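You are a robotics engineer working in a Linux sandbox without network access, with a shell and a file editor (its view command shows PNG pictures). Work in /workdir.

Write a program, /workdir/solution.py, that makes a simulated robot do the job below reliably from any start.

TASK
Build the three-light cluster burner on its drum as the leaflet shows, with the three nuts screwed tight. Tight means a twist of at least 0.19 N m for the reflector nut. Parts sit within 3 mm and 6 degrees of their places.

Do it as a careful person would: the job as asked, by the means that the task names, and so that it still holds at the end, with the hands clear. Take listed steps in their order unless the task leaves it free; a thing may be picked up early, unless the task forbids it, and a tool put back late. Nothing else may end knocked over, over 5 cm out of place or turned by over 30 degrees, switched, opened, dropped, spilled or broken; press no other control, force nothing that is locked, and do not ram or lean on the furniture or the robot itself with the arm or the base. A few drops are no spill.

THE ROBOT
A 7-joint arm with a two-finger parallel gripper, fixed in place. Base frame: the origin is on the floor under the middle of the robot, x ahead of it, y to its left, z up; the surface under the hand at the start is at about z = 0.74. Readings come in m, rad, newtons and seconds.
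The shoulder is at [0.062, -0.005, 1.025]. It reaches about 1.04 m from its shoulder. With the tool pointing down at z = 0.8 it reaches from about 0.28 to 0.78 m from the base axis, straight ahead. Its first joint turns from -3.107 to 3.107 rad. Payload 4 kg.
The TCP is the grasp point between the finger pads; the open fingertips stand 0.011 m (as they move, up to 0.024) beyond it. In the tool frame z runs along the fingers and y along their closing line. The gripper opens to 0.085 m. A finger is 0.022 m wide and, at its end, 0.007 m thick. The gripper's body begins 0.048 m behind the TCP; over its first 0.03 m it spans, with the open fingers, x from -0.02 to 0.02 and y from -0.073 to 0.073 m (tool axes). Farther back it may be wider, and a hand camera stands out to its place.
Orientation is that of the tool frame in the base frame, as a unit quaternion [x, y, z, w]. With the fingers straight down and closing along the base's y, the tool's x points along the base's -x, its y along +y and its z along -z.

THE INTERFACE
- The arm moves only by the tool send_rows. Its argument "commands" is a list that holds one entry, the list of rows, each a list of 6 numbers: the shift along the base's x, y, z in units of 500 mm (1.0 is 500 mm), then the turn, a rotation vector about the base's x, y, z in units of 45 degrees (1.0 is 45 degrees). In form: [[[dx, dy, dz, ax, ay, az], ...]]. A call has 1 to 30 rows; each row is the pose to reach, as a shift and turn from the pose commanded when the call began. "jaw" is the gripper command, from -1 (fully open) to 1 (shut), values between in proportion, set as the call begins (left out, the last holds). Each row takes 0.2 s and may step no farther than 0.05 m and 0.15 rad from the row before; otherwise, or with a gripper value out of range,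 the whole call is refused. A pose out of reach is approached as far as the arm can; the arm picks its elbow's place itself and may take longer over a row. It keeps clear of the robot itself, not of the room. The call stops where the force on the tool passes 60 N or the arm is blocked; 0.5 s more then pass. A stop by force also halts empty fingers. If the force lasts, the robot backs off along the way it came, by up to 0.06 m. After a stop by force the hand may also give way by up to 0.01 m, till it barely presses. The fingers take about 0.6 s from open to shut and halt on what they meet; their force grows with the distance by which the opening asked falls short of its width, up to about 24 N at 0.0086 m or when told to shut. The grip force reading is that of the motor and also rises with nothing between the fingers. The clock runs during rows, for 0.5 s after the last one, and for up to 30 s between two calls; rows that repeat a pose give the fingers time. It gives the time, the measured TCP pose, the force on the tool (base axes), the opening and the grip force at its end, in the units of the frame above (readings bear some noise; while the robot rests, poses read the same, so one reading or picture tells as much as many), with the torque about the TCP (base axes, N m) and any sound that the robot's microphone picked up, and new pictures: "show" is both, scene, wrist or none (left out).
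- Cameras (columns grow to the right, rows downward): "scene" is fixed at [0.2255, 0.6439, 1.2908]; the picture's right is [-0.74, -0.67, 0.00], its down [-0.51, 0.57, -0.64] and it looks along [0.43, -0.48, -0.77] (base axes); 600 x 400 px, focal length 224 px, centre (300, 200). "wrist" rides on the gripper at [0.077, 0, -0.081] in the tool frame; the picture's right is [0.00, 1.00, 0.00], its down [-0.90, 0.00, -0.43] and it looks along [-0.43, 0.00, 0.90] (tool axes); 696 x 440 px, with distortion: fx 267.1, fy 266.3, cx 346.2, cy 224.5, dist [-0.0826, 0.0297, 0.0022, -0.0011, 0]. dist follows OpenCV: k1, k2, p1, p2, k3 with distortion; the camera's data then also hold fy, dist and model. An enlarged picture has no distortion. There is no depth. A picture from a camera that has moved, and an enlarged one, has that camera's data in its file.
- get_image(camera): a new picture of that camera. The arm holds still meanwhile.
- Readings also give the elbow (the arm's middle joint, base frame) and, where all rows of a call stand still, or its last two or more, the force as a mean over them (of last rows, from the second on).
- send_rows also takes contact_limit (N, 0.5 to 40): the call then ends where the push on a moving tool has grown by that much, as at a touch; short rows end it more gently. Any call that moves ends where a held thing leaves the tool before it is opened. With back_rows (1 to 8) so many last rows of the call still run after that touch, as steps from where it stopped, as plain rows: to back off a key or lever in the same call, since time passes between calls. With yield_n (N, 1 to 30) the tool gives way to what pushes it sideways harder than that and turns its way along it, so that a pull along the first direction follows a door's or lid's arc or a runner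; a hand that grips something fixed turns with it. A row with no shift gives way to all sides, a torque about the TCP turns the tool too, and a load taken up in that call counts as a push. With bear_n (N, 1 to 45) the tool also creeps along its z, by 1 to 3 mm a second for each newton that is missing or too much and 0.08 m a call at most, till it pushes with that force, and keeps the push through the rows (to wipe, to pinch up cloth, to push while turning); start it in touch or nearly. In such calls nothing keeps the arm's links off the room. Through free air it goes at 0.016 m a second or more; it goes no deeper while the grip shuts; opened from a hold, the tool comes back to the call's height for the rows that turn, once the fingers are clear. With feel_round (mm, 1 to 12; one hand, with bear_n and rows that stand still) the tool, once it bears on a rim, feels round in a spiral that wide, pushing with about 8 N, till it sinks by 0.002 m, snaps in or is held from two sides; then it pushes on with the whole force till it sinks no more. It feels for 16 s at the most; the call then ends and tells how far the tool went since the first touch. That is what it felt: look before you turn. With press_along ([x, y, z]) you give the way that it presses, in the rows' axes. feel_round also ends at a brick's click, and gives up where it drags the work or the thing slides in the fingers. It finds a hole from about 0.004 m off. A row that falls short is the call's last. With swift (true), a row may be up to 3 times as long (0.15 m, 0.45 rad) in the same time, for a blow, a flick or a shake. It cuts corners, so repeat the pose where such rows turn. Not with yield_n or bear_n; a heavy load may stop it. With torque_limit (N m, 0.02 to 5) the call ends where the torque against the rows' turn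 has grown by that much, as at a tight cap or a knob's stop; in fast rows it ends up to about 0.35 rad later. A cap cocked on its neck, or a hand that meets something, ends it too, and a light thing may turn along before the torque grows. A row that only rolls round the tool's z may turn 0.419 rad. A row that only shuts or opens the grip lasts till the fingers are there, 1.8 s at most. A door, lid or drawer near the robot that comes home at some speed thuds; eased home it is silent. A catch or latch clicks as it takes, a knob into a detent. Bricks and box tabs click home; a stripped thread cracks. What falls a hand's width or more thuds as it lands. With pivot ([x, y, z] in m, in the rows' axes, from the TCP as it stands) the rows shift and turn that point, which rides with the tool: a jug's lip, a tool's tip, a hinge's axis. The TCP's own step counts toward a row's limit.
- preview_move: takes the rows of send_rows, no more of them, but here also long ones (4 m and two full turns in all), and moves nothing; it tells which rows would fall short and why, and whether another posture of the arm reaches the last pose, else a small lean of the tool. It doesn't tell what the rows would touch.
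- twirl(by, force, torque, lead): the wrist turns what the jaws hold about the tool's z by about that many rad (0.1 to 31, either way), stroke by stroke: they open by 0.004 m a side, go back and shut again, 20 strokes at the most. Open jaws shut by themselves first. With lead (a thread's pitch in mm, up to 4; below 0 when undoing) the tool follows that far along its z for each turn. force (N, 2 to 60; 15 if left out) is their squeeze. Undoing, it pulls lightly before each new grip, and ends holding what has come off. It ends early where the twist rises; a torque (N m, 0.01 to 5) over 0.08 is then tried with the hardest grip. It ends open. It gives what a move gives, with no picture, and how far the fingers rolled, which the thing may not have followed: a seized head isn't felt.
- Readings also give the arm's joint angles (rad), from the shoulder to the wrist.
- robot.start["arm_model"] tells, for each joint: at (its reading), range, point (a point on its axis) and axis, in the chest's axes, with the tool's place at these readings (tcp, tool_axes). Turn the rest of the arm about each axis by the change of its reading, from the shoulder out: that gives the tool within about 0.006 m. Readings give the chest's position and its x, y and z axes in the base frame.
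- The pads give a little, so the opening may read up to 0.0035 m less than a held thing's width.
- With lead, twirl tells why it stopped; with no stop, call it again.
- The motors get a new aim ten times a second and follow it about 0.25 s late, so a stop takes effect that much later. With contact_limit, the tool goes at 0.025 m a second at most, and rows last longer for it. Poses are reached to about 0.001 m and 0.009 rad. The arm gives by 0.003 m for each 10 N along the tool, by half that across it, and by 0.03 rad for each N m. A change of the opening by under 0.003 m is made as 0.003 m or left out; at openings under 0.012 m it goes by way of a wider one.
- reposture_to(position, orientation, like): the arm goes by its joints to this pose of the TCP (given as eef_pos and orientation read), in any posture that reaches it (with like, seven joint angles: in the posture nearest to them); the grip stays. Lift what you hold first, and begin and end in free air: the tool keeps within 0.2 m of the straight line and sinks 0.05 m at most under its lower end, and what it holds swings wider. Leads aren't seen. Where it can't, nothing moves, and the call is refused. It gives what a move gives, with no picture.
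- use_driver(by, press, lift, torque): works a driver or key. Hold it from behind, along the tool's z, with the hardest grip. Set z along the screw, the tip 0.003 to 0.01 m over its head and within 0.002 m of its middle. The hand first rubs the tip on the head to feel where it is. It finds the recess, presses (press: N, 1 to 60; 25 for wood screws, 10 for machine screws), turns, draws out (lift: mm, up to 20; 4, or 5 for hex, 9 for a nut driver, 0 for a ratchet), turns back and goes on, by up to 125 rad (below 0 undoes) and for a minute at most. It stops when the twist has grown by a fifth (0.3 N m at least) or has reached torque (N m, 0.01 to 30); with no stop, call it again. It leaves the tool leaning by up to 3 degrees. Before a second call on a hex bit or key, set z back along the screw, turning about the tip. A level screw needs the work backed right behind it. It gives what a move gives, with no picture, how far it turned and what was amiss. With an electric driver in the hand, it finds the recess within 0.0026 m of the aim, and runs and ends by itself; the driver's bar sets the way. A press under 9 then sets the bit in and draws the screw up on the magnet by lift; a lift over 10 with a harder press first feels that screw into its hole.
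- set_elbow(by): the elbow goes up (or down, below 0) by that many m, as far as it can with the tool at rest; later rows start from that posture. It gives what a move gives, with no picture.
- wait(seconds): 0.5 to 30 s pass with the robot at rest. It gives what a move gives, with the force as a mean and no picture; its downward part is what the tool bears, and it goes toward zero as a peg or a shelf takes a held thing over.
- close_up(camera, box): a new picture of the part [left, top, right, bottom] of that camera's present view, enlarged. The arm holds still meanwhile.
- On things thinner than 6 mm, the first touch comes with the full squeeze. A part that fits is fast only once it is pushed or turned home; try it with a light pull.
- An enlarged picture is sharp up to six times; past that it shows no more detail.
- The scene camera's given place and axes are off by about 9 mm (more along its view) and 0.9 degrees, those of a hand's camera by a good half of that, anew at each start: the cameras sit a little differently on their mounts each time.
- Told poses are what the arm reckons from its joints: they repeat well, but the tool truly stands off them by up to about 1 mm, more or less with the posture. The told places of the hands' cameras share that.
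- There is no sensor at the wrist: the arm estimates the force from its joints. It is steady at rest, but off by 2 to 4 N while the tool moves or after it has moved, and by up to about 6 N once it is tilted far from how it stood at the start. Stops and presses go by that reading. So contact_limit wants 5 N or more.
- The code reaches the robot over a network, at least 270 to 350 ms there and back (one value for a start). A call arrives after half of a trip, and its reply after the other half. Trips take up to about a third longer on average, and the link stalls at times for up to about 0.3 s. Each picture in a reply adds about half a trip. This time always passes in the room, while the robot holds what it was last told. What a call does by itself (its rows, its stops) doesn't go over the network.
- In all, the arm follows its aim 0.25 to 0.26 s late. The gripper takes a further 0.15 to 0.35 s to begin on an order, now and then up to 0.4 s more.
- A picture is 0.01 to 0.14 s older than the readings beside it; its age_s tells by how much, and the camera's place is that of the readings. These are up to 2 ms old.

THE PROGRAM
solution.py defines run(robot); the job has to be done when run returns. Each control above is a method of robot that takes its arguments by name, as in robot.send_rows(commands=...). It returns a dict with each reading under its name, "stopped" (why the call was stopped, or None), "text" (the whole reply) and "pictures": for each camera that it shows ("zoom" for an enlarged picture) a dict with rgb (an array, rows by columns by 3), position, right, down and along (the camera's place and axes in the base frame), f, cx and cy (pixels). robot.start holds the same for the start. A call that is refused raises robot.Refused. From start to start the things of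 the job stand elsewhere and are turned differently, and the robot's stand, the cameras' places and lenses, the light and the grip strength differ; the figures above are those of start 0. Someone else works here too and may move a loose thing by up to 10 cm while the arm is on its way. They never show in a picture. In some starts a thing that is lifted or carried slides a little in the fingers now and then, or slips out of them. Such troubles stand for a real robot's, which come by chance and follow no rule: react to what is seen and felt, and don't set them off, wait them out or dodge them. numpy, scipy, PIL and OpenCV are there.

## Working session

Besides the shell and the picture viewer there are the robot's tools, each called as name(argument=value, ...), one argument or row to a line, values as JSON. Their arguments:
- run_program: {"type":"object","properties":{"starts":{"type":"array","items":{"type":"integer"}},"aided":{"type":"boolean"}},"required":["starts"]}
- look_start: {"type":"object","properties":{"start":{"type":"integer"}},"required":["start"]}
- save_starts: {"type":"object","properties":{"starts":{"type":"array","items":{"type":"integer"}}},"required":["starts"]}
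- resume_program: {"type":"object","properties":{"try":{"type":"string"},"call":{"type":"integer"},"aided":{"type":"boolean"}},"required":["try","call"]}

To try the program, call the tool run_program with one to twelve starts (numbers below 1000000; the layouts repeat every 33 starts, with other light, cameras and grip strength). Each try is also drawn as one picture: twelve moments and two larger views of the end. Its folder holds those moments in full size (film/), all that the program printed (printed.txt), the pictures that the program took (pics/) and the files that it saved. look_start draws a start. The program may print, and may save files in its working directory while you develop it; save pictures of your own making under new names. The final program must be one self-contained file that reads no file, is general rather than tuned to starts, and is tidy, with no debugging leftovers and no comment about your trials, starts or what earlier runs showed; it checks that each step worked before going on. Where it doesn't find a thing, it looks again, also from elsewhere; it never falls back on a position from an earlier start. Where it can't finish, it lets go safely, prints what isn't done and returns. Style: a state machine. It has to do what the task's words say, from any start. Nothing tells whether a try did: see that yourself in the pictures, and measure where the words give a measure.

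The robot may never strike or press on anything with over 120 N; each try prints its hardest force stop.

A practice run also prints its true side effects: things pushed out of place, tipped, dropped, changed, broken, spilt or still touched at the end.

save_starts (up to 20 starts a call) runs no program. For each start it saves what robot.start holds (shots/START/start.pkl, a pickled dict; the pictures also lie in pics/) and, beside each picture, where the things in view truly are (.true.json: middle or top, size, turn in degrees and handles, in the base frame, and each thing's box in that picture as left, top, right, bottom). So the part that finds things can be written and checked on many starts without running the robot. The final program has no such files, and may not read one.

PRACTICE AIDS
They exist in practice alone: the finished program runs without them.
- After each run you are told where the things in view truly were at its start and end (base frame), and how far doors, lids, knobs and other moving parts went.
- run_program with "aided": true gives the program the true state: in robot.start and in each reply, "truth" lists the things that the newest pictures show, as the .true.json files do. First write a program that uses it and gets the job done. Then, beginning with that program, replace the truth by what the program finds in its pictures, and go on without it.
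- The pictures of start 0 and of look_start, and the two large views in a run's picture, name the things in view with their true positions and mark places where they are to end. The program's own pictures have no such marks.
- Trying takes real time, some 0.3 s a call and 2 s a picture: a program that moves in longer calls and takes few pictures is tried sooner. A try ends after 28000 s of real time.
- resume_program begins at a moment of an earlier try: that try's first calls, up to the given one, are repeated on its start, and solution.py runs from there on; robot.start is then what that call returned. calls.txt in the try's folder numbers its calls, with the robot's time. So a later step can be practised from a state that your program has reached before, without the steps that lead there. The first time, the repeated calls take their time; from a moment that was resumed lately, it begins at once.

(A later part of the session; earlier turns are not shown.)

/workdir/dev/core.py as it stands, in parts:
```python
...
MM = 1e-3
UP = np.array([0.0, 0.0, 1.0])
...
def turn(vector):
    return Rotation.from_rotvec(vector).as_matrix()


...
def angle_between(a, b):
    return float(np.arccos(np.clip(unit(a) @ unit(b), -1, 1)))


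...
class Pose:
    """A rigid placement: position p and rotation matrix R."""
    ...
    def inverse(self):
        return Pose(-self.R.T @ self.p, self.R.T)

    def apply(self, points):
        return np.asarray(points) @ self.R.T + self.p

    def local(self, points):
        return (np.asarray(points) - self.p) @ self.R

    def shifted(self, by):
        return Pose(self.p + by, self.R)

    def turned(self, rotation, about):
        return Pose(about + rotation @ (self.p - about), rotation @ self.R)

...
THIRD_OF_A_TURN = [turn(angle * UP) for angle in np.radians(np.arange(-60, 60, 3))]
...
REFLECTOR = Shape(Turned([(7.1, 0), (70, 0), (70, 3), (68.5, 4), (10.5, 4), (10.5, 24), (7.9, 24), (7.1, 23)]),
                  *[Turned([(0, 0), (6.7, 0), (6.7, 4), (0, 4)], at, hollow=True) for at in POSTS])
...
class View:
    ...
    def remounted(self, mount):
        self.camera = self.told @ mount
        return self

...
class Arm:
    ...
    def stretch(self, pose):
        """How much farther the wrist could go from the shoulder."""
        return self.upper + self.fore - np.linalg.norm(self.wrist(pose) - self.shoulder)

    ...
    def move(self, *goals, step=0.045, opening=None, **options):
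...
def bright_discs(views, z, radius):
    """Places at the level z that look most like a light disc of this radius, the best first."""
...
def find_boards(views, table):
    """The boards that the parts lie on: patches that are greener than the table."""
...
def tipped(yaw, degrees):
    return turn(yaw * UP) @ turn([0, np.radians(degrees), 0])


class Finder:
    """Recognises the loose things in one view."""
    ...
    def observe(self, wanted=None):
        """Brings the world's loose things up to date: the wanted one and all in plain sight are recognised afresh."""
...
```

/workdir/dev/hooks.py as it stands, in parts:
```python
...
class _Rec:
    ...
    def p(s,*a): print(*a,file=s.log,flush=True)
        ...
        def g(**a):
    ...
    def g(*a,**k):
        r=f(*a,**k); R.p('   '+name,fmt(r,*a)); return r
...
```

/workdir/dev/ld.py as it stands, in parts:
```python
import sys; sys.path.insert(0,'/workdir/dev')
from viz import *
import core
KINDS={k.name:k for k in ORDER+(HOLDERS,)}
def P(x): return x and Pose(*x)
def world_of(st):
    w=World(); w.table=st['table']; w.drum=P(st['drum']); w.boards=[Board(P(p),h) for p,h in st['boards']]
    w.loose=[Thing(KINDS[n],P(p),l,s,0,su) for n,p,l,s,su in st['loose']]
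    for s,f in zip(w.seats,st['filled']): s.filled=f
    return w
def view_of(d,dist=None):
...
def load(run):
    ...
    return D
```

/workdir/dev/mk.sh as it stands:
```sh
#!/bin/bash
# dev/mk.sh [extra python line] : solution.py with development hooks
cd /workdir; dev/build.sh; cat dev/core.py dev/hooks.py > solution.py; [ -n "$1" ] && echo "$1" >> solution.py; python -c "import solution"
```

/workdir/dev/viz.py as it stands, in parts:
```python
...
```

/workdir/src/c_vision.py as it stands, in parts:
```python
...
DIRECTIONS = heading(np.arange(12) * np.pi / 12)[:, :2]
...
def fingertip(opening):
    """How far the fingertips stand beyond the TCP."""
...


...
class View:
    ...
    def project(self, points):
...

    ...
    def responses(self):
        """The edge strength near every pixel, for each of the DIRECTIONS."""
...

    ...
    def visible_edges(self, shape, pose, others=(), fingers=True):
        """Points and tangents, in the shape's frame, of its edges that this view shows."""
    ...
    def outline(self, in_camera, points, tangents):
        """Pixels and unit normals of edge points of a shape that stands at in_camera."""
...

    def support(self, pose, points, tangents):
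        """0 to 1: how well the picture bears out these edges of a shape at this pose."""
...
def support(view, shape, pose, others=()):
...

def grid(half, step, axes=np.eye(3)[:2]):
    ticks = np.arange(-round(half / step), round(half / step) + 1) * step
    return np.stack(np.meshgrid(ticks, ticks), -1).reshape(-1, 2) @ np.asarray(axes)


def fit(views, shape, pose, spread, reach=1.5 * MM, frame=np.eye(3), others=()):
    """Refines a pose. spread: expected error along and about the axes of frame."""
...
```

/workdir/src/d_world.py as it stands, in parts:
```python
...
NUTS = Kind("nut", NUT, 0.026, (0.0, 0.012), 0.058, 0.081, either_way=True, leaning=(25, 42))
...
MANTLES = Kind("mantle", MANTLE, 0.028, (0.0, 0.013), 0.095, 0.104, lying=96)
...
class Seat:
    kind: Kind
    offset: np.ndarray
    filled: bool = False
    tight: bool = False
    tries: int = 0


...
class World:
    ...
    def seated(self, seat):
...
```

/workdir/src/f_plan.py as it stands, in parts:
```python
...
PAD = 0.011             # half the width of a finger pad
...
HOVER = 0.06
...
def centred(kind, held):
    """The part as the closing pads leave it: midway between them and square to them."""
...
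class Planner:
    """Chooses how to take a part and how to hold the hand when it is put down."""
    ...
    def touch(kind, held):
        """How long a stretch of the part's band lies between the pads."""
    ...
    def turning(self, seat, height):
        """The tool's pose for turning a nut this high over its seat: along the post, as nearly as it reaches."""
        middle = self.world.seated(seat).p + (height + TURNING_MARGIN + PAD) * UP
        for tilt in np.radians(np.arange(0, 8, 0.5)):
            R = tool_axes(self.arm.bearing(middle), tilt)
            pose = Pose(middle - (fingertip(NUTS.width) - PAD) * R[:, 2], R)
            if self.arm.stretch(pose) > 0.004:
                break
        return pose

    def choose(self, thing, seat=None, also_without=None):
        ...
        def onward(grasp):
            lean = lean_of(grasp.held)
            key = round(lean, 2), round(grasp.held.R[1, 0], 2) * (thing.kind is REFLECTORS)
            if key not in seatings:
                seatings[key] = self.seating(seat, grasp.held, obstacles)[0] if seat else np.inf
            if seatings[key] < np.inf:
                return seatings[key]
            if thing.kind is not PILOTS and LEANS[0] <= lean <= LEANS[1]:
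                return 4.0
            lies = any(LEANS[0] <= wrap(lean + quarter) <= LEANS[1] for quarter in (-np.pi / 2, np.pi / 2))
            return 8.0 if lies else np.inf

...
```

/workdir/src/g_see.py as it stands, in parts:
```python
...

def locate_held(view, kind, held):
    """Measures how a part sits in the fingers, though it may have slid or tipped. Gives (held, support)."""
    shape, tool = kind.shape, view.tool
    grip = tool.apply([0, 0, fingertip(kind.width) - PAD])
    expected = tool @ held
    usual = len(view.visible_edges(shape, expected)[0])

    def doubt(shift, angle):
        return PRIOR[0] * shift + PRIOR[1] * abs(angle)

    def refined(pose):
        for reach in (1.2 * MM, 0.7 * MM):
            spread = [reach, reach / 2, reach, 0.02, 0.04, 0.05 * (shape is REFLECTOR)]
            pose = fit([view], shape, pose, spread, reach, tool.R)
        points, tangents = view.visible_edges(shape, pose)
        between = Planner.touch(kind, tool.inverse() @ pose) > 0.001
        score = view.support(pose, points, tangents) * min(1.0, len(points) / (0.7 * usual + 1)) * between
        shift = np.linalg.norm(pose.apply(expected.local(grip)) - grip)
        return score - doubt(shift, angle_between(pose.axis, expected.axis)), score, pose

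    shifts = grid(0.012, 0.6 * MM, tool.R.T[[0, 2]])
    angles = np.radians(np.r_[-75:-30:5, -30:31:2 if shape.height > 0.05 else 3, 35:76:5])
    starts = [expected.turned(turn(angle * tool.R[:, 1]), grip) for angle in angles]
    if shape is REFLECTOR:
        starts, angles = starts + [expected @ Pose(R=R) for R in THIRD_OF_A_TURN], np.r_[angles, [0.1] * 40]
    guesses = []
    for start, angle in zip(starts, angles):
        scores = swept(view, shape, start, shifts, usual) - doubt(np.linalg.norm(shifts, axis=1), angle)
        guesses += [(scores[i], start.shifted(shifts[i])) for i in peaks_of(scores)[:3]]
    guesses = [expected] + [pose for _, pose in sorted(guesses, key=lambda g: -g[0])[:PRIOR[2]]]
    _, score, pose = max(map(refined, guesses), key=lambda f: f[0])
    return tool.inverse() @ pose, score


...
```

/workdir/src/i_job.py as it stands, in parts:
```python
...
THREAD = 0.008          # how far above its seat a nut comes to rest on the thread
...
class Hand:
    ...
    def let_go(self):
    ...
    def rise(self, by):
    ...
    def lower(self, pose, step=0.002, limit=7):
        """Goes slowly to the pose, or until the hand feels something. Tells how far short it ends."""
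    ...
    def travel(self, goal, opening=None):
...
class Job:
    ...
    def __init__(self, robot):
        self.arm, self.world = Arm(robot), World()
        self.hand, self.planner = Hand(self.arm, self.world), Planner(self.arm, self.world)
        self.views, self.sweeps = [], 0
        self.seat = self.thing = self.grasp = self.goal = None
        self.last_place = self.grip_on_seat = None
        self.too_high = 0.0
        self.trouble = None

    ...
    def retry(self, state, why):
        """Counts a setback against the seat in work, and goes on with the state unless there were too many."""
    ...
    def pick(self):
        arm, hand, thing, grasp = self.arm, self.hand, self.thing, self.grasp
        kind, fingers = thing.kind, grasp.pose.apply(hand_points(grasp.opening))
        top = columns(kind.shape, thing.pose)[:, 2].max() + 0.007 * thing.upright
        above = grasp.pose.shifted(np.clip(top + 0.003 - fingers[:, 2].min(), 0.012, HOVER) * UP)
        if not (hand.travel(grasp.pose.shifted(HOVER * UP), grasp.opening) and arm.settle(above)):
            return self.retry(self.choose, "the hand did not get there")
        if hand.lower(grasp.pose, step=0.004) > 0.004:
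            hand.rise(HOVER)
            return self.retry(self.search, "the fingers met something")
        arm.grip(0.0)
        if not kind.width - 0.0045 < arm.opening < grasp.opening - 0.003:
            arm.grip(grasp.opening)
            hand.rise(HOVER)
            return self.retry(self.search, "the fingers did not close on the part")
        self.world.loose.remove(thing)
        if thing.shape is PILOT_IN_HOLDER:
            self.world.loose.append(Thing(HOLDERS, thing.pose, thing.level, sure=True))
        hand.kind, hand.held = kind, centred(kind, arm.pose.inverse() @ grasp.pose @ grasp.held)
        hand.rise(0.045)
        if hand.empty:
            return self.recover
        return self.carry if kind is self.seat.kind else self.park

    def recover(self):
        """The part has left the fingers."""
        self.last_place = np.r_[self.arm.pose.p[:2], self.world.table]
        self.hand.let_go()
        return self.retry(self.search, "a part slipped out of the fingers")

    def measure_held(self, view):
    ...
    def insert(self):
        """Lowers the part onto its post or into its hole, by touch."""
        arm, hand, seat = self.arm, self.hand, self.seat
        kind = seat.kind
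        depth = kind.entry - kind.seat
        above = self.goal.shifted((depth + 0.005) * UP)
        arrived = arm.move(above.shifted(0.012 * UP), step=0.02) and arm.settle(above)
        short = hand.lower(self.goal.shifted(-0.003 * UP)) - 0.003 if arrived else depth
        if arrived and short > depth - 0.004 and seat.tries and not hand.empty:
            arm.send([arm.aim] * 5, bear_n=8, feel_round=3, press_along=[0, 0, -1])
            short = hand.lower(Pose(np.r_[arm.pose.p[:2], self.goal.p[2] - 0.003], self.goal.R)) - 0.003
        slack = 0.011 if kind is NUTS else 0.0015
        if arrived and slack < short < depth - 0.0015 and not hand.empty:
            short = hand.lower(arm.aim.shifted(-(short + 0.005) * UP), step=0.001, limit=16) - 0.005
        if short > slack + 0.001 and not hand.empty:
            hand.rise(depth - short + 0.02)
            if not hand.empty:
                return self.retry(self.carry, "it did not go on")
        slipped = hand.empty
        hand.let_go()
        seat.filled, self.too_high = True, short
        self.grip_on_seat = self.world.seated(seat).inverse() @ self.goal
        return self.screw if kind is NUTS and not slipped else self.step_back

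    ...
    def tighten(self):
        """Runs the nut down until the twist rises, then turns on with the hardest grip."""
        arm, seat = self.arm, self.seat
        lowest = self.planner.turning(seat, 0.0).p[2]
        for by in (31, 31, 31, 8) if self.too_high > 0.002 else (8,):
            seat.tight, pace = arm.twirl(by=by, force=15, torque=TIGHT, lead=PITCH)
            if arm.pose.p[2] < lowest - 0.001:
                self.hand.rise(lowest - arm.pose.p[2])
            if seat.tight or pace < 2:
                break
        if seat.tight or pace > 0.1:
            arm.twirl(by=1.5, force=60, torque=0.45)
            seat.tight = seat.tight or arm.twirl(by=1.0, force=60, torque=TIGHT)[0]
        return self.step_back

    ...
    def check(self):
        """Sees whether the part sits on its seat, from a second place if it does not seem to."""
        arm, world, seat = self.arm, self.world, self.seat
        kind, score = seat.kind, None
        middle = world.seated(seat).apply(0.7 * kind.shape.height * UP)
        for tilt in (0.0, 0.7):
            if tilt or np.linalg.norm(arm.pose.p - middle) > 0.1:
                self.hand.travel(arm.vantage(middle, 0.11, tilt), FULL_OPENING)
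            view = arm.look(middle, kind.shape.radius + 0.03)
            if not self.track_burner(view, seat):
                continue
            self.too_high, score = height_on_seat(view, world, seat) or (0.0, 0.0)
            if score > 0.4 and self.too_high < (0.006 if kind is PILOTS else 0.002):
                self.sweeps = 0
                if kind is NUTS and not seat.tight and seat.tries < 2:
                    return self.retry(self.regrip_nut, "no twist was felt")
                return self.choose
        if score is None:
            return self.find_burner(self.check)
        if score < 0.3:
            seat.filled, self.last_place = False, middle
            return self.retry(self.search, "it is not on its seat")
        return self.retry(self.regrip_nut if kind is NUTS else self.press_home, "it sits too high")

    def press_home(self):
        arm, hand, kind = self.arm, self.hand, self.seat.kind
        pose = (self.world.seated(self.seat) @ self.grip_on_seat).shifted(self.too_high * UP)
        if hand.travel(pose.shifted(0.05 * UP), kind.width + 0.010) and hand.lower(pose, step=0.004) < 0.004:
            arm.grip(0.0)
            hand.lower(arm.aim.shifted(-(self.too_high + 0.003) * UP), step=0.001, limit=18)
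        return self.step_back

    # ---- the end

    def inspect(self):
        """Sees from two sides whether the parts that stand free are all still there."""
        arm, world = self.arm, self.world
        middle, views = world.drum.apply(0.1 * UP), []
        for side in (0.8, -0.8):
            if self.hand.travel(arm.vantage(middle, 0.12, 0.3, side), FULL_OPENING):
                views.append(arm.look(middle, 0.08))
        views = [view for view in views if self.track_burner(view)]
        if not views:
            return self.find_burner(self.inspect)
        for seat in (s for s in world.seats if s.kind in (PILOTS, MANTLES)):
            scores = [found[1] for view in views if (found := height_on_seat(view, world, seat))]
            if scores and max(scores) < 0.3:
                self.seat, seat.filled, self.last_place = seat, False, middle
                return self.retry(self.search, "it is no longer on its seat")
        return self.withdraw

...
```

```bash
cd /workdir; python - <<'E'
def sub(f,a,b,n=1):
    s=open(f).read(); assert s.count(a)==1,(f,a,s.count(a)); open(f,'w').write(s.replace(a,b))
s=open('src/g_see.py').read()
i=s.index('def locate_held')
s=s[:i]+'''def locate_held(view, kind, held):
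    """Measures how a part sits in the fingers, though it may have slid or tipped. Gives (held, support)."""
    shape, tool = kind.shape, view.tool
    expected, grip = tool @ held, tool.apply([0, 0, fingertip(kind.width) - PAD])
    usual = len(view.visible_edges(shape, expected)[0])

    def doubt(pose, shifts=0.0):
        """What is taken off the score of a pose for being far from the expected one."""
        moved = pose.apply(expected.local(grip)) + shifts - grip
        return 6.0 * np.linalg.norm(moved, axis=-1) + 0.15 * angle_between(pose.axis, expected.axis)

    def refined(pose):
        for reach in (1.2 * MM, 0.7 * MM):
            spread = [reach, reach / 2, reach, 0.02, 0.04, 0.05 * (shape is REFLECTOR)]
            pose = fit([view], shape, pose, spread, reach, tool.R)
        points, tangents = view.visible_edges(shape, pose)
        between = Planner.touch(kind, tool.inverse() @ pose) > 0.001
        return pose, view.support(pose, points, tangents) * min(1.0, len(points) / (0.7 * usual + 1)) * between

    tips = np.radians(np.r_[-75:-30:5, -30:31:2, 35:76:5])
    starts = [expected.turned(turn(tip * tool.R[:, 1]), grip) for tip in tips]
    starts += [expected @ Pose(R=R) for R in THIRD_OF_A_TURN if shape is REFLECTOR]
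    shifts, guesses = grid(0.012, 0.6 * MM, tool.R.T[[0, 2]]), []
    for start in starts:
        scores = slide_near(view, shape, start, shifts, 0.7 * usual) - doubt(start, shifts)
        guesses += [(scores[i], start.shifted(shifts[i])) for i in peaks_of(scores)[:3]]
    guesses = [expected] + [pose for _, pose in sorted(guesses, key=lambda g: -g[0])[:12]]
    pose, score = max(map(refined, guesses), key=lambda f: f[1] - doubt(f[0]))
    return tool.inverse() @ pose, score


'''
open('src/g_see.py','w').write(s)
sub('src/c_vision.py','''def grid(half, step''','''def slide_near(view, shape, pose, shifts, enough):
    """As slide, but in true perspective, for a thing close to the camera. Fewer edges than enough score less."""
    points, tangents = view.visible_edges(shape, pose)
    if len(points) < 20:
        return np.zeros(len(shifts))
    keep = slice(None, None, max(1, len(points) // 110))
    normals = view.outline(view.camera.inverse() @ pose, points[keep], tangents[keep])[1]
    u, v = np.rint(view.project(pose.apply(points[keep]) + shifts[:, None])).astype(int).clip(0, view.size - 1).T
    directions = np.abs(normals @ DIRECTIONS.T).argmax(1)
    return view.responses[directions[:, None], v, u].mean(0) * min(1.0, len(points) / (enough + 1))


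def peaks_of(scores):
    """The indices of the local maxima among scores on a square grid, the highest first."""
    square = np.float32(scores).reshape(round(len(scores) ** 0.5), -1)
    peaks = np.flatnonzero(square == cv2.dilate(square, np.ones((7, 7))))
    return peaks[np.argsort(-scores[peaks])]


def grid(half, step''')
sub('src/f_plan.py','''            if seatings[key] < np.inf:
                return seatings[key]
''','''            if seatings[key] < np.inf:
                cut_off = max(np.radians(15) - lean, 0) * (thing.kind is MANTLES)    # its top would be out of view
                return seatings[key] + 1.2 * cut_off
''')
sub('src/f_plan.py','if self.arm.stretch(pose) > 0.004:','if self.arm.stretch(pose) > 0.010:')
sub('src/i_job.py','''        if hand.lower(grasp.pose, step=0.004) > 0.004:
            hand.rise(HOVER)''','''        if hand.lower(grasp.pose, step=0.004) > (0.004 if self.seat.tries < 2 else 0.009):
            hand.rise(HOVER)''')
sub('src/i_job.py','''        lowest = self.planner.turning(seat, 0.0).p[2]
''','''        lowest, highest = (self.planner.turning(seat, height).p[2] for height in (0.0, THREAD))
''')
sub('src/i_job.py','''            if arm.pose.p[2] < lowest - 0.001:
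                self.hand.rise(lowest - arm.pose.p[2])
''','''            drift = arm.pose.p[2] - np.clip(arm.pose.p[2], lowest, highest)
            if abs(drift) > 0.001:
                self.hand.rise(-drift)
''')
s=open('src/i_job.py').read()
i=s.index('        if score < 0.3:\n            seat.filled, self.last_place = False, middle'); j=s.index('    # ---- the end')
s=s[:i]+'''        if score < 0.3:
            self.too_high = 0.0
        if kind is NUTS and score > 0.3:
            return self.retry(self.regrip_nut, "it sits too high")
        return self.retry(self.retake, "it is not seen to be on its seat")

    def retake(self):
        """Takes off whatever sits badly on the seat, to fit it again."""
        arm, hand, seat = self.arm, self.hand, self.seat
        kind, pose = seat.kind, (self.world.seated(seat) @ seat.grip).shifted(self.too_high * UP)
        if not hand.travel(pose.shifted(0.05 * UP), kind.width + 0.016):
            return self.retry(self.check, "the hand did not get to the drum")
        hand.lower(pose, step=0.004)
        arm.grip(0.0)
        hand.kind, hand.held = kind, centred(kind, seat.grip.inverse())
        clear = arm.aim.shifted((kind.entry - kind.seat + 0.015) * UP)
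        if not hand.empty and not arm.move(clear, step=0.004, contact_limit=10) and not hand.empty:
            hand.let_go()
            return self.retry(self.step_back, "it does not come off")
        seat.filled = False
        return self.recover if hand.empty else self.carry

'''+s[j:]
s=s.replace("self.grip_on_seat = self.world.seated(seat).inverse() @ self.goal","seat.grip = self.world.seated(seat).inverse() @ self.goal").replace("self.last_place = self.grip_on_seat = None","self.last_place = None")
s=s.replace('''                self.seat, seat.filled, self.last_place = seat, False, middle
                return self.retry(self.search, "it is no longer on its seat")''','''                self.seat = seat
                return self.check''')
s=s.replace('''        self.hand.let_go()
        return self.retry(self.search, "a part slipped out of the fingers")''','''        self.hand.let_go()
        self.hand.rise(0.02)
        return self.retry(self.search, "the fingers have lost the part")''')
open('src/i_job.py','w').write(s)
sub('src/d_world.py','''    tight: bool = False
''','''    tight: bool = False
    grip: Pose = None       # where the tool stood, in the seat's frame, when it let the part go
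''')
E
grep -n "grip_on_seat" src/*.py; sed -n '/def check/,/def withdraw/p' src/i_job.py
```

```text
    def check(self):
        """Sees whether the part sits on its seat, from a second place if it does not seem to."""
        arm, world, seat = self.arm, self.world, self.seat
        kind, score = seat.kind, None
        middle = world.seated(seat).apply(0.7 * kind.shape.height * UP)
        for tilt in (0.0, 0.7):
            if tilt or np.linalg.norm(arm.pose.p - middle) > 0.1:
                self.hand.travel(arm.vantage(middle, 0.11, tilt), FULL_OPENING)
            view = arm.look(middle, kind.shape.radius + 0.03)
            if not self.track_burner(view, seat):
                continue
            self.too_high, score = height_on_seat(view, world, seat) or (0.0, 0.0)
            if score > 0.4 and self.too_high < (0.006 if kind is PILOTS else 0.002):
                self.sweeps = 0
                if kind is NUTS and not seat.tight and seat.tries < 2:
                    return self.retry(self.regrip_nut, "no twist was felt")
                return self.choose
        if score is None:
            return self.find_burner(self.check)
        if score < 0.3:
            self.too_high = 0.0
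        if kind is NUTS and score > 0.3:
            return self.retry(self.regrip_nut, "it sits too high")
        return self.retry(self.retake, "it is not seen to be on its seat")

    def retake(self):
        """Takes off whatever sits badly on the seat, to fit it again."""
        arm, hand, seat = self.arm, self.hand, self.seat
        kind, pose = seat.kind, (self.world.seated(seat) @ seat.grip).shifted(self.too_high * UP)
        if not hand.travel(pose.shifted(0.05 * UP), kind.width + 0.016):
            return self.retry(self.check, "the hand did not get to the drum")
        hand.lower(pose, step=0.004)
        arm.grip(0.0)
        hand.kind, hand.held = kind, centred(kind, seat.grip.inverse())
        clear = arm.aim.shifted((kind.entry - kind.seat + 0.015) * UP)
        if not hand.empty and not arm.move(clear, step=0.004, contact_limit=10) and not hand.empty:
            hand.let_go()
            return self.retry(self.step_back, "it does not come off")
        seat.filled = False
        return self.recover if hand.empty else self.carry

    # ---- the end

    def inspect(self):
        """Sees from two sides whether the parts that stand free are all still there."""
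        arm, world = self.arm, self.world
        middle, views = world.drum.apply(0.1 * UP), []
        for side in (0.8, -0.8):
            if self.hand.travel(arm.vantage(middle, 0.12, 0.3, side), FULL_OPENING):
                views.append(arm.look(middle, 0.08))
        views = [view for view in views if self.track_burner(view)]
        if not views:
            return self.find_burner(self.inspect)
        for seat in (s for s in world.seats if s.kind in (PILOTS, MANTLES)):
            scores = [found[1] for view in views if (found := height_on_seat(view, world, seat))]
            if scores and max(scores) < 0.3:
                self.seat = seat
                return self.check
        return self.withdraw

    def withdraw(self):
```

```bash
cd /workdir; python - <<'E'
def sub(f,a,b,n=1):
    s=open(f).read(); assert s.count(a)==1,(f,a,s.count(a)); open(f,'w').write(s.replace(a,b))
sub('src/i_job.py','''                self.seat = seat
                return self.check
''','''                self.seat = seat
                return self.retry(self.check, "it no longer seems to be on its seat")
''')
E
dev/mk.sh; cd dev; export OMP_NUM_THREADS=1; time python k4.py mantle 020_start27; cat p1.py | head -40
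```

```text
mantle 6 bad [0 0 1 0 2 2 3] rms xy [0.09 0.32 0.66 0.09 3.87 1.38 5.2 ] z [0.2  1.43 1.26 0.2  2.2  1.84 1.81]
27 418 mantle lean 0 sc 0.57 [(5, [1.8, 0.9, 5.8])]
27 437 mantle lean 59 sc 0.66 [(6, [8.7, -0.2, 18.5])]
27 438 mantle lean 63 sc 0.66 [(4, [8.7, 0.0, 19.0]), (6, [8.9, -0.2, 19.1])]
27 457 mantle lean 0 sc 0.57 [(2, [1.4, -2.9, 3.1])]
27 459 mantle lean -9 sc 0.54 [(4, [3.8, -5.4, 4.7]), (5, [2.8, -4.4, 5.2]), (6, [2.8, -4.4, 5.4])]
from truth import *
import time
def desc(arm,q): 
    if q is None: return 'None'
    yaw=np.arctan2(q.R[0,1],-q.R[1,1]); return '%+4.0f/%+3.0f'%(np.degrees(wrap(yaw-arm.bearing(q.p))),np.degrees(np.arcsin(q.R[2,0])))
for n in map(int,sys.argv[1:]):
    w=world_of(survey_truth(n) if glob.glob(f'/workdir/runs/009_start{n}') else shot_truth(n)); arm=Arm(Fake(n)); P=Planner(arm,w); t0=time.time(); out=[]
    for seat in w.seats:
        for step in range(4):
            C=[(P.choose(t,seat),t) for t in w.loose if t.kind is seat.kind]
            C=[c for c in C if c[0]]
            if not C:
                t=[t for t in w.loose if t.kind is seat.kind][0]; b=P.blocker(t,seat)
                if b is None: out.append(f'{seat.kind.name}: NO GRASP'); break
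                g=P.choose(b); w.loose.remove(b); q=P.parking(b.kind,g.held); out.append(f'blocker {b.kind.name} {desc(arm,g.pose)} PARK {desc(arm,q)}')
                b.pose=q@g.held; w.loose.append(b); continue
            g,t=min(C,key=lambda c:c[0].cost); w.loose.remove(t)
            c,q=P.seating(seat,g.held,Obstacles(w))
            if q is not None:
                if g.cost>1.5 or step or not t.upright: out.append(f'{seat.kind.name} {desc(arm,g.pose)}>{desc(arm,q)} {g.cost:.1f}')
                seat.filled=True; break
            q=P.parking(t.kind,g.held); out.append(f'{seat.kind.name} {desc(arm,g.pose)} PARK {desc(arm,q)}')
            if q is None: break
            t.pose=q@g.held; w.loose.append(t)
        else: out.append('LOOP')
    print(n,'%.0fs'%(time.time()-t0),' | '.join(out),flush=True)
real	0m16.671s
user	0m32.459s
sys	0m0.205s
```

run_program(
  starts=[13,27,28,26,4,5,6,7,8,10,12,14],
  aided=true,
)

```text
start 13: the program ran to its end; ended at 1367 s after 333 calls; force stops 0; side effects: none; picture: runs/021_start13/film.png
truly, at the start (base frame, m): cluster drum middle [0.527, 0.381, 0.78], turned -80.0 degrees; spacer sleeve middle [0.504, 0.788, 0.75], turned -75.0 degrees; clay nozzle middle [0.384, 0.211, 0.766], turned 79.0 degrees; round mantle middle [0.535, 0.219, 0.77], turned -77.0 degrees; spacer sleeve middle [0.373, 0.649, 0.76], turned 159.0 degrees; clay nozzle middle [0.36, 0.104, 0.766], turned 92.0 degrees; round mantle middle [0.409, 0.002, 0.77], turned 97.0 degrees; spacer sleeve middle [0.364, 0.725, 0.76], turned 109.0 degrees; clay nozzle middle [0.603, 0.223, 0.766], turned -155.0 degrees; round mantle middle [0.583, 0.08, 0.77], turned 50.0 degrees; enamel reflector middle [0.535, 0.6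, 0.762], turned -90.0 degrees; pilot tube middle [0.535, 0.735, 0.797], turned -90.0 degrees; reflector nut middle [0.47, 0.118, 0.756], turned -144.0 degrees; reflector nut middle [0.423, 0.05, 0.756], turned -44.0 degrees; reflector nut middle [0.516, 0.157, 0.756], turned -133.0 degrees; cluster burner parts board middle [0.497, 0.126, 0.745], turned -87.0 degrees
truly, at the end (base frame, m): cluster drum middle [0.527, 0.381, 0.78], turned -80.0 degrees; clay nozzle middle [0.495, 0.416, 0.828], turned 137.0 degrees; round mantle middle [0.569, 0.389, 0.855], turned -67.0 degrees; clay nozzle middle [0.569, 0.389, 0.828], turned 114.0 degrees; round mantle middle [0.495, 0.417, 0.855], turned 179.0 degrees; clay nozzle middle [0.507, 0.338, 0.828], turned -145.0 degrees; round mantle middle [0.508, 0.338, 0.855], turned 84.0 degrees; enamel reflector middle [0.524, 0.381, 0.806], turned -80.0 degrees; pilot tube middle [0.524, 0.381, 0.809], turned -105.0 degrees; reflector nut middle [0.569, 0.389, 0.804], turned -136.0 degrees; reflector nut middle [0.508, 0.338, 0.804], turned -58.0 degrees; reflector nut middle [0.494, 0.416, 0.804], turned -78.0 degrees; cluster burner parts board middle [0.495, 0.64, 0.757], turned -90.0 degrees; cluster burner parts board middle [0.497, 0.126, 0.745], turned -87.0 degrees
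spacer sleeve: a part is not where it was
The burner is built.

start 27: the program ran to its end; ended at 1463 s after 361 calls; force stops 0; side effects: none; picture: runs/021_start27/film.png
truly, at the start (base frame, m): cluster drum middle [0.611, 0.367, 0.78], turned -80.0 degrees; spacer sleeve middle [0.646, 0.774, 0.76], turned -24.0 degrees; clay nozzle middle [0.533, 0.223, 0.766], turned -31.0 degrees; round mantle middle [0.658, 0.201, 0.77], turned -90.0 degrees; spacer sleeve middle [0.523, 0.613, 0.76], turned 132.0 degrees; clay nozzle middle [0.479, 0.093, 0.766], turned -70.0 degrees; round mantle middle [0.658, 0.121, 0.77], turned -90.0 degrees; spacer sleeve middle [0.502, 0.545, 0.76], turned -16.0 degrees; clay nozzle middle [0.525, -0.006, 0.766], turned -77.0 degrees; round mantle middle [0.666, -0.127, 0.753], turned -153.0 degrees; enamel reflector middle [0.672, 0.584, 0.762], turned 120.0 degrees; pilot tube middle [0.651, 0.737, 0.797], turned -95.0 degrees; reflector nut middle [0.457, 0.008, 0.756], turned 144.0 degrees; reflector nut middle [0.618, 0.191, 0.756], turned 87.0 degrees; reflector nut middle [0.543, 0.17, 0.756], turned -113.0 degrees; cluster burner parts board middle [0.578, 0.122, 0.745], turned -90.0 degrees
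truly, at the end (base frame, m): cluster drum middle [0.611, 0.368, 0.78], turned -80.0 degrees; clay nozzle middle [0.579, 0.402, 0.828], turned -69.0 degrees; round mantle middle [0.579, 0.402, 0.855], turned -116.0 degrees; clay nozzle middle [0.593, 0.324, 0.828], turned -48.0 degrees; round mantle middle [0.654, 0.375, 0.855], turned -69.0 degrees; clay nozzle middle [0.654, 0.375, 0.828], turned -43.0 degrees; round mantle middle [0.593, 0.324, 0.855], turned 50.0 degrees; enamel reflector middle [0.609, 0.367, 0.806], turned 161.0 degrees; pilot tube middle [0.609, 0.367, 0.809], turned -100.0 degrees; reflector nut middle [0.653, 0.375, 0.804], turned 171.0 degrees; reflector nut middle [0.578, 0.402, 0.804], turned 55.0 degrees; reflector nut middle [0.593, 0.324, 0.804], turned -110.0 degrees; cluster burner parts board middle [0.578, 0.122, 0.745], turned -90.0 degrees; cluster burner parts board middle [0.603, 0.646, 0.757], turned -95.0 degrees
spacer sleeve: a pilot tube was put down for now
reflector: a part is not where it was
pilot tube: a part is not where it was
The burner is built.

start 28: the simulator could not run this start; take another

start 26: the program ran to its end; ended at 1471 s after 360 calls; force stops 0; side effects: none; picture: runs/021_start26/film.png
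truly, at the start (base frame, m): cluster drum middle [0.598, 0.433, 0.78], turned -163.0 degrees; spacer sleeve middle [0.597, 0.74, 0.76], turned 32.0 degrees; clay nozzle middle [0.495, 0.178, 0.766], turned -23.0 degrees; round mantle middle [0.6, 0.274, 0.77], turned 110.0 degrees; spacer sleeve middle [0.438, 0.61, 0.76], turned 52.0 degrees; clay nozzle middle [0.502, 0.094, 0.766], turned -85.0 degrees; round mantle middle [0.553, 0.208, 0.77], turned 1.0 degrees; spacer sleeve middle [0.432, 0.752, 0.76], turned 127.0 degrees; clay nozzle middle [0.425, 0.205, 0.766], turned -140.0 degrees; round mantle middle [0.64, 0.063, 0.77], turned -171.0 degrees; enamel reflector middle [0.584, 0.63, 0.762], turned -92.0 degrees; pilot tube middle [0.61, 0.786, 0.797], turned -90.0 degrees; reflector nut middle [0.632, 0.166, 0.756], turned 42.0 degrees; reflector nut middle [0.412, 0.258, 0.756], turned 36.0 degrees; reflector nut middle [0.426, 0.062, 0.756], turned 44.0 degrees
truly, at the end (base frame, m): cluster drum middle [0.598, 0.433, 0.78], turned -163.0 degrees; round mantle middle [0.629, 0.47, 0.855], turned 121.0 degrees; round mantle middle [0.611, 0.392, 0.855], turned 36.0 degrees; round mantle middle [0.553, 0.446, 0.855], turned -148.0 degrees; enamel reflector middle [0.597, 0.436, 0.806], turned -162.0 degrees; pilot tube middle [0.597, 0.436, 0.809], turned -96.0 degrees; reflector nut middle [0.552, 0.446, 0.804], turned 55.0 degrees; reflector nut middle [0.611, 0.392, 0.804], turned 35.0 degrees; reflector nut middle [0.628, 0.47, 0.804], turned 76.0 degrees; cluster burner parts board middle [0.569, 0.691, 0.757], turned -90.0 degrees; cluster burner parts board middle [0.544, 0.18, 0.745], turned -93.0 degrees; cluster burner leaflet middle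 [0.917, 0.474, 0.873], turned -99.0 degrees
spacer sleeve: the fingers have lost the part
nut: the fingers did not close on the part
The burner is built.

start 4: the program ran to its end; ended at 1369 s after 329 calls; force stops 0; side effects: none; picture: runs/021_start4/film.png
truly, at the start (base frame, m): cluster drum middle [0.626, 0.383, 0.78], turned -75.0 degrees; spacer sleeve middle [0.587, 0.762, 0.76], turned 93.0 degrees; clay nozzle middle [0.49, 0.029, 0.766], turned -14.0 degrees; round mantle middle [0.616, 0.204, 0.77], turned 126.0 degrees; spacer sleeve middle [0.505, 0.554, 0.76], turned -77.0 degrees; clay nozzle middle [0.594, 0.139, 0.766], turned -89.0 degrees; round mantle middle [0.536, 0.085, 0.77], turned 1.0 degrees; spacer sleeve middle [0.477, 0.746, 0.76], turned -34.0 degrees; clay nozzle middle [0.46, 0.218, 0.766], turned -5.0 degrees; round mantle middle [0.719, 0.104, 0.77], turned -115.0 degrees; enamel reflector middle [0.658, 0.586, 0.762], turned 111.0 degrees; pilot tube middle [0.656, 0.733, 0.797], turned -94.0 degrees; reflector nut middle [0.511, 0.174, 0.756], turned 170.0 degrees; reflector nut middle [0.647, 0.155, 0.756], turned -18.0 degrees; reflector nut middle [0.543, 0.014, 0.756], turned -2.0 degrees; cluster burner parts board middle [0.579, 0.13, 0.745], turned -85.0 degrees
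truly, at the end (base frame, m): cluster drum middle [0.626, 0.383, 0.78], turned -75.0 degrees; round mantle middle [0.668, 0.394, 0.855], turned 139.0 degrees; round mantle middle [0.592, 0.415, 0.855], turned -9.0 degrees; round mantle middle [0.612, 0.339, 0.855], turned -89.0 degrees; enamel reflector middle [0.623, 0.383, 0.806], turned 44.0 degrees; pilot tube middle [0.623, 0.382, 0.809], turned -115.0 degrees; reflector nut middle [0.668, 0.394, 0.804], turned 176.0 degrees; reflector nut middle [0.611, 0.338, 0.804], turned 18.0 degrees; reflector nut middle [0.591, 0.415, 0.804], turned -24.0 degrees; cluster burner parts board middle [0.609, 0.641, 0.757], turned -94.0 degrees; cluster burner parts board middle [0.579, 0.13, 0.745], turned -85.0 degrees
The burner is built.

start 5: the program ran to its end; ended at 1401 s after 351 calls; force stops 0; side effects: none; picture: runs/021_start5/film.png
truly, at the start (base frame, m): cluster drum middle [0.558, 0.324, 0.78], turned 79.0 degrees; spacer sleeve middle [0.483, 0.699, 0.76], turned -87.0 degrees; clay nozzle middle [0.416, -0.047, 0.766], turned -132.0 degrees; round mantle middle [0.499, 0.129, 0.77], turned 168.0 degrees; spacer sleeve middle [0.441, 0.499, 0.76], turned 24.0 degrees; clay nozzle middle [0.559, 0.174, 0.766], turned -89.0 degrees; round mantle middle [0.625, 0.07, 0.77], turned -90.0 degrees; spacer sleeve middle [0.429, 0.655, 0.76], turned -122.0 degrees; clay nozzle middle [0.411, 0.043, 0.766], turned 8.0 degrees; round mantle middle [0.576, -0.01, 0.77], turned 111.0 degrees; enamel reflector middle [0.6, 0.539, 0.762], turned -162.0 degrees; pilot tube middle [0.594, 0.667, 0.797], turned -96.0 degrees; reflector nut middle [0.645, 0.177, 0.756], turned -163.0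 degrees; reflector nut middle [0.575, 0.084, 0.756], turned -58.0 degrees; reflector nut middle [0.473, -0.058, 0.756], turned -56.0 degrees; cluster burner parts board middle [0.545, 0.07, 0.745], turned -90.0 degrees
truly, at the end (base frame, m): cluster drum middle [0.558, 0.324, 0.78], turned 79.0 degrees; clay nozzle middle [0.576, 0.28, 0.828], turned -59.0 degrees; round mantle middle [0.517, 0.333, 0.855], turned -179.0 degrees; clay nozzle middle [0.592, 0.358, 0.828], turned -76.0 degrees; round mantle middle [0.592, 0.359, 0.855], turned -65.0 degrees; clay nozzle middle [0.517, 0.333, 0.828], turned 104.0 degrees; round mantle middle [0.577, 0.281, 0.855], turned 172.0 degrees; enamel reflector middle [0.562, 0.324, 0.806], turned -161.0 degrees; pilot tube middle [0.562, 0.324, 0.809], turned -119.0 degrees; reflector nut middle [0.516, 0.332, 0.804], turned -160.0 degrees; reflector nut middle [0.592, 0.358, 0.804], turned -49.0 degrees; reflector nut middle [0.576, 0.28, 0.804], turned 8.0 degrees; cluster burner parts board middle [0.545, 0.576, 0.757], turned -96.0 degrees; cluster burner parts board middle [0.545, 0.07, 0.745], turned -90.0 degrees
nozzle: the fingers did not close on the part
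The burner is built.

start 6: the simulator could not run this start; take another

start 7: the program ran to its end; ended at 1377 s after 328 calls; force stops 0; side effects: none; picture: runs/021_start7/film.png
truly, at the start (base frame, m): cluster drum middle [0.452, 0.369, 0.78], turned -84.0 degrees; spacer sleeve middle [0.351, 0.728, 0.76], turned 22.0 degrees; clay nozzle middle [0.466, 0.174, 0.766], turned -72.0 degrees; round mantle middle [0.388, 0.216, 0.77], turned -121.0 degrees; spacer sleeve middle [0.327, 0.687, 0.76], turned 123.0 degrees; clay nozzle middle [0.415, 0.078, 0.766], turned 22.0 degrees; round mantle middle [0.335, 0.046, 0.77], turned -60.0 degrees; spacer sleeve middle [0.36, 0.597, 0.76], turned -136.0 degrees; clay nozzle middle [0.379, 0.031, 0.766], turned 104.0 degrees; round mantle middle [0.573, 0.073, 0.77], turned 121.0 degrees; enamel reflector middle [0.512, 0.544, 0.762], turned 5.0 degrees; pilot tube middle [0.499, 0.723, 0.797], turned -84.0 degrees; reflector nut middle [0.31, 0.126, 0.756], turned -9.0 degrees; reflector nut middle [0.383, 0.137, 0.756], turned 8.0 degrees; reflector nut middle [0.44, -0.004, 0.756], turned -39.0 degrees; cluster burner parts board middle [0.445, 0.12, 0.745], turned -90.0 degrees
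truly, at the end (base frame, m): cluster drum middle [0.452, 0.369, 0.78], turned -85.0 degrees; clay nozzle middle [0.495, 0.373, 0.828], turned -55.0 degrees; round mantle middle [0.423, 0.406, 0.855], turned -80.0 degrees; round mantle middle [0.496, 0.374, 0.855], turned -31.0 degrees; round mantle middle [0.431, 0.327, 0.855], turned 149.0 degrees; enamel reflector middle [0.45, 0.369, 0.806], turned 36.0 degrees; pilot tube middle [0.449, 0.369, 0.809], turned -102.0 degrees; reflector nut middle [0.422, 0.406, 0.804], turned 34.0 degrees; reflector nut middle [0.43, 0.327, 0.804], turned 14.0 degrees; reflector nut middle [0.495, 0.373, 0.804], turned -6.0 degrees; cluster burner parts board middle [0.445, 0.12, 0.745], turned -90.0 degrees; cluster burner parts board middle [0.469, 0.625, 0.757], turned -84.0 degrees
The burner is built.

start 8: the simulator could not run this start; take another

start 10: the program did not end by itself; ended at 87 s after 43 calls; force stops 0; side effects: none; picture: runs/021_start10/film.png
truly, at the start (base frame, m): cluster drum middle [0.508, 0.352, 0.78], turned -91.0 degrees; spacer sleeve middle [0.488, 0.69, 0.76], turned -26.0 degrees; clay nozzle middle [0.533, 0.113, 0.766], turned -179.0 degrees; round mantle middle [0.44, 0.086, 0.77], turned -62.0 degrees; spacer sleeve middle [0.366, 0.6, 0.76], turned 16.0 degrees; clay nozzle middle [0.554, 0.172, 0.766], turned -21.0 degrees; round mantle middle [0.394, 0.186, 0.77], turned 14.0 degrees; spacer sleeve middle [0.38, 0.747, 0.76], turned -126.0 degrees; clay nozzle middle [0.364, 0.083, 0.766], turned 131.0 degrees; round mantle middle [0.525, 0.015, 0.77], turned -31.0 degrees; enamel reflector middle [0.512, 0.575, 0.762], turned -100.0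 degrees; pilot tube middle [0.536, 0.708, 0.797], turned -100.0 degrees; reflector nut middle [0.447, 0.205, 0.756], turned 173.0 degrees; reflector nut middle [0.381, 0.017, 0.756], turned 149.0 degrees; reflector nut middle [0.44, 0.023, 0.756], turned 95.0 degrees; cluster burner parts board middle [0.495, 0.12, 0.745], turned -90.0 degrees
truly, at the end (base frame, m): cluster drum middle [0.508, 0.352, 0.78], turned -91.0 degrees; spacer sleeve middle [0.488, 0.69, 0.76], turned -26.0 degrees; clay nozzle middle [0.533, 0.113, 0.766], turned -179.0 degrees; round mantle middle [0.44, 0.086, 0.77], turned -62.0 degrees; spacer sleeve middle [0.366, 0.6, 0.76], turned 16.0 degrees; clay nozzle middle [0.554, 0.172, 0.766], turned -21.0 degrees; round mantle middle [0.394, 0.186, 0.77], turned 14.0 degrees; spacer sleeve middle [0.38, 0.747, 0.76], turned -126.0 degrees; clay nozzle middle [0.364, 0.083, 0.766], turned 131.0 degrees; round mantle middle [0.525, 0.015, 0.77], turned -31.0 degrees; enamel reflector middle [0.512, 0.575, 0.762], turned -100.0 degrees; pilot tube middle [0.536, 0.708, 0.797], turned -100.0 degrees; reflector nut middle [0.447, 0.205, 0.756], turned 173.0 degrees; reflector nut middle [0.381, 0.017, 0.756], turned 149.0 degrees; reflector nut middle [0.44, 0.023, 0.756], turned 95.0 degrees; cluster burner parts board middle [0.495, 0.12, 0.745], turned -90.0 degrees

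start 12: the program did not end by itself; ended at 82 s after 43 calls; force stops 0; side effects: none; picture: runs/021_start12/film.png
truly, at the start (base frame, m): cluster drum middle [0.523, 0.377, 0.78], turned -75.0 degrees; spacer sleeve middle [0.515, 0.758, 0.76], turned 23.0 degrees; clay nozzle middle [0.455, 0.143, 0.766], turned -79.0 degrees; round mantle middle [0.628, 0.223, 0.77], turned 145.0 degrees; spacer sleeve middle [0.407, 0.759, 0.76], turned 109.0 degrees; clay nozzle middle [0.475, 0.016, 0.766], turned -138.0 degrees; round mantle middle [0.577, 0.219, 0.77], turned 104.0 degrees; spacer sleeve middle [0.419, 0.541, 0.76], turned 154.0 degrees; clay nozzle middle [0.537, 0.112, 0.766], turned 154.0 degrees; round mantle middle [0.581, 0.018, 0.77], turned -35.0 degrees; enamel reflector middle [0.614, 0.587, 0.762], turned 122.0 degrees; pilot tube middle [0.585, 0.735, 0.797], turned -90.0 degrees; reflector nut middle [0.507, 0.199, 0.756], turned -137.0 degrees; reflector nut middle [0.434, 0.004, 0.756], turned -82.0 degrees; reflector nut middle [0.468, 0.08, 0.756], turned -125.0 degrees; cluster burner parts board middle [0.524, 0.121, 0.745], turned -92.0 degrees
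truly, at the end (base frame, m): cluster drum middle [0.523, 0.377, 0.78], turned -75.0 degrees; spacer sleeve middle [0.515, 0.758, 0.76], turned 23.0 degrees; clay nozzle middle [0.455, 0.143, 0.766], turned -79.0 degrees; round mantle middle [0.628, 0.223, 0.77], turned 145.0 degrees; spacer sleeve middle [0.407, 0.759, 0.76], turned 109.0 degrees; clay nozzle middle [0.475, 0.016, 0.766], turned -138.0 degrees; round mantle middle [0.577, 0.219, 0.77], turned 104.0 degrees; spacer sleeve middle [0.419, 0.541, 0.76], turned 154.0 degrees; round mantle middle [0.581, 0.018, 0.77], turned -35.0 degrees; enamel reflector middle [0.614, 0.587, 0.762], turned 122.0 degrees; pilot tube middle [0.585, 0.735, 0.797], turned -90.0 degrees; reflector nut middle [0.434, 0.004, 0.756], turned -82.0 degrees; reflector nut middle [0.468, 0.08, 0.756], turned -125.0 degrees; cluster burner parts board middle [0.545, 0.64, 0.757], turned -90.0 degrees; cluster burner parts board middle [0.524, 0.121, 0.745], turned -92.0 degrees; cluster burner leaflet middle [0.923, 0.361, 0.873], turned -104.0 degrees

start 14: the program ran to its end; ended at 1356 s after 339 calls; force stops 0; side effects: none; picture: runs/021_start14/film.png
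truly, at the start (base frame, m): cluster drum middle [0.56, 0.31, 0.78], turned 178.0 degrees; spacer sleeve middle [0.511, 0.655, 0.76], turned -77.0 degrees; clay nozzle middle [0.56, 0.172, 0.766], turned 157.0 degrees; round mantle middle [0.548, 0.101, 0.77], turned -107.0 degrees; spacer sleeve middle [0.444, 0.552, 0.76], turned -60.0 degrees; clay nozzle middle [0.469, 0.042, 0.766], turned -17.0 degrees; round mantle middle [0.452, -0.058, 0.77], turned -102.0 degrees; spacer sleeve middle [0.422, 0.488, 0.76], turned -115.0 degrees; clay nozzle middle [0.417, 0.138, 0.766], turned 18.0 degrees; round mantle middle [0.533, 0.033, 0.77], turned 19.0 degrees; enamel reflector middle [0.564, 0.518, 0.762], turned 13.0 degrees; pilot tube middle [0.565, 0.674, 0.797], turned -85.0 degrees; reflector nut middle [0.373, 0.157, 0.756], turned 101.0 degrees; reflector nut middle [0.373, 0.056, 0.756], turned -137.0 degrees; reflector nut middle [0.461, 0.107, 0.756], turned -42.0 degrees; cluster burner parts board middle [0.495, 0.07, 0.745], turned -90.0 degrees
truly, at the end (base frame, m): cluster drum middle [0.56, 0.311, 0.78], turned 178.0 degrees; round mantle middle [0.522, 0.338, 0.855], turned -115.0 degrees; round mantle middle [0.601, 0.336, 0.855], turned -62.0 degrees; round mantle middle [0.559, 0.268, 0.855], turned 59.0 degrees; enamel reflector middle [0.561, 0.314, 0.806], turned 58.0 degrees; pilot tube middle [0.56, 0.314, 0.809], turned -104.0 degrees; reflector nut middle [0.558, 0.268, 0.804], turned 123.0 degrees; reflector nut middle [0.521, 0.338, 0.804], turned -140.0 degrees; reflector nut middle [0.601, 0.335, 0.804], turned -16.0 degrees; cluster burner parts board middle [0.533, 0.576, 0.757], turned -85.0 degrees; cluster burner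 parts board middle [0.495, 0.07, 0.745], turned -90.0 degrees; cluster burner leaflet middle [0.865, 0.311, 0.873], turned -72.0 degrees
spacer sleeve: it did not go on
The burner is built.
```

```bash
cd /workdir; free -m; cat /sys/fs/cgroup/memory.max /sys/fs/cgroup/memory.peak /sys/fs/cgroup/memory.events 2>/dev/null; for s in 10 12 28 6 8; do echo == $s; ls runs/021_start$s | head; cat runs/021_start$s/printed.txt; tail -3 runs/021_start$s/log.txt | cut -c1-200; tail -2 runs/021_start$s/calls.txt | cut -c1-200; done; df -h /workdir | tail -1; du -sh runs
```

```text
               total        used        free      shared  buff/cache   available
Mem:            3984         352        3381          13         475        3632
Swap:              0           0           0
== 10
calls.txt
film
film.png
log.txt
pics
printed.txt
solution.py
   observe 55s gone 1 [('reflec', [512, 575, 762], '', 0.76, ''), ('spacer', [488, 690, 760], '', 0.82, ''), ('spacer', [366, 600, 760], '', 0.71, ''), ('pilot ', [536, 708, 797], '', 0.66, '')] None
   observe 1s gone 2 [('spacer', [366, 601, 760], '', 0.83, ''), ('spacer', [488, 690, 760], '', 0.82, ''), ('spacer', [380, 748, 760], '', 0.79, '')] None
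   observe 2s gone 3 [('spacer', [380, 748, 760], '', 0.81, ''), ('spacer', [488, 690, 760], '', 0.82, ''), ('pilot ', [537, 709, 797], '', 0.69, '')] None
42 86.3 s send_rows
43 86.6 s close_up
== 12
calls.txt
film
film.png
log.txt
pics
printed.txt
solution.py
   observe 1s gone 0 [] None
   observe 4s gone 1 [('mantle', [629, 222, 770], '', 0.82, '')] None
   observe 5s gone 1 [('reflec', [615, 587, 762], '', 0.78, ''), ('spacer', [420, 541, 760], '', 0.73, '')] None
42 80.9 s send_rows
43 81.3 s close_up
== 28
log.txt
pics
printed.txt
solution.py
step_back n 63 t161  
check n 64 t163  
   locate_burner ([0.0, 0.1, 0.0], 0.1, 0.79)
== 6
log.txt
pics
printed.txt
solution.py
   height_on_seat (0.3, 0.78)
choose n 62 t206 [0.7, 1.0, 0.3, 0.9, -0.3, 1.3, 0.1] 
approach n 62 t206  
== 8
log.txt
pics
printed.txt
solution.py
step_back n 65 t181  
check n 66 t183  
   locate_burner ([-0.1, -0.1, 0.0], -0.0, 0.72)
/dev/vda        252G  3.2G   78G   4% /
1.7G	runstail: cannot open 'runs/021_start28/calls.txt' for reading: No such file or directory
tail: cannot open 'runs/021_start6/calls.txt' for reading: No such file or directory
tail: cannot open 'runs/021_start8/calls.txt' for reading: No such file or directory
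```

```bash
cd /workdir; dmesg 2>/dev/null | grep -i -E "oom|killed" | tail; cd dev; cat > m1.py <<'E'
from ld import *
import resource,time
rss=lambda: resource.getrusage(resource.RUSAGE_SELF).ru_maxrss/1024
print('imports',rss())
D=load(sys.argv[1]); S=[d for d in D if d['tag']=='survey'][:13]
d1=[d for d in D if d['state']['drum']][0]; del D
print('loaded',rss())
m=P(d1['mount']); w=world_of(d1['state']); w.loose=[]
vs=[view_of(d,0.42).remounted(m) for d in S]; print(vs[0].rgb.shape,'views',rss())
bright_discs(vs,w.table+0.034,0.059); print('discs',rss())
find_boards(vs,w.table); print('boards',rss())
t0=time.time()
while vs:
    Finder(vs.pop(0),w).observe() if len(sys.argv)>2 else Finder((keep:=globals().setdefault('K',[])).append(vs.pop(0)) or keep[-1],w).observe()
print('observed',rss(),time.time()-t0,[(t.kind.name[:4],round(t.score,2)) for t in w.loose])
E
OMP_NUM_THREADS=1 python m1.py 021_start4; OMP_NUM_THREADS=1 python m1.py 021_start4 pop
```

```text
imports 80.109375
loaded 104.859375
(441, 696, 3) views 212.51171875
discs 263.76953125
boards 266.23046875
observed 416.51171875 54.33676290512085 [('nut', 0.48), ('nozz', 0.9), ('nozz', 0.87), ('nut', 0.91), ('nut', 0.87), ('nozz', 0.74), ('mant', 0.86), ('nut', 0.91), ('mant', 0.78), ('mant', 0.73), ('spac', 0.84), ('refl', 0.79), ('pilo', 0.71), ('spac', 0.74), ('spac', 0.73)]
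imports 80.7265625
loaded 105.3515625
(441, 696, 3) views 213.0
discs 265.7578125
boards 268.046875
observed 268.046875 52.726359367370605 [('nut', 0.48), ('nozz', 0.9), ('nozz', 0.87), ('nut', 0.91), ('nut', 0.87), ('nozz', 0.74), ('mant', 0.86), ('nut', 0.91), ('mant', 0.78), ('mant', 0.73), ('spac', 0.84), ('refl', 0.79), ('pilo', 0.71), ('spac', 0.74), ('spac', 0.73)]
```

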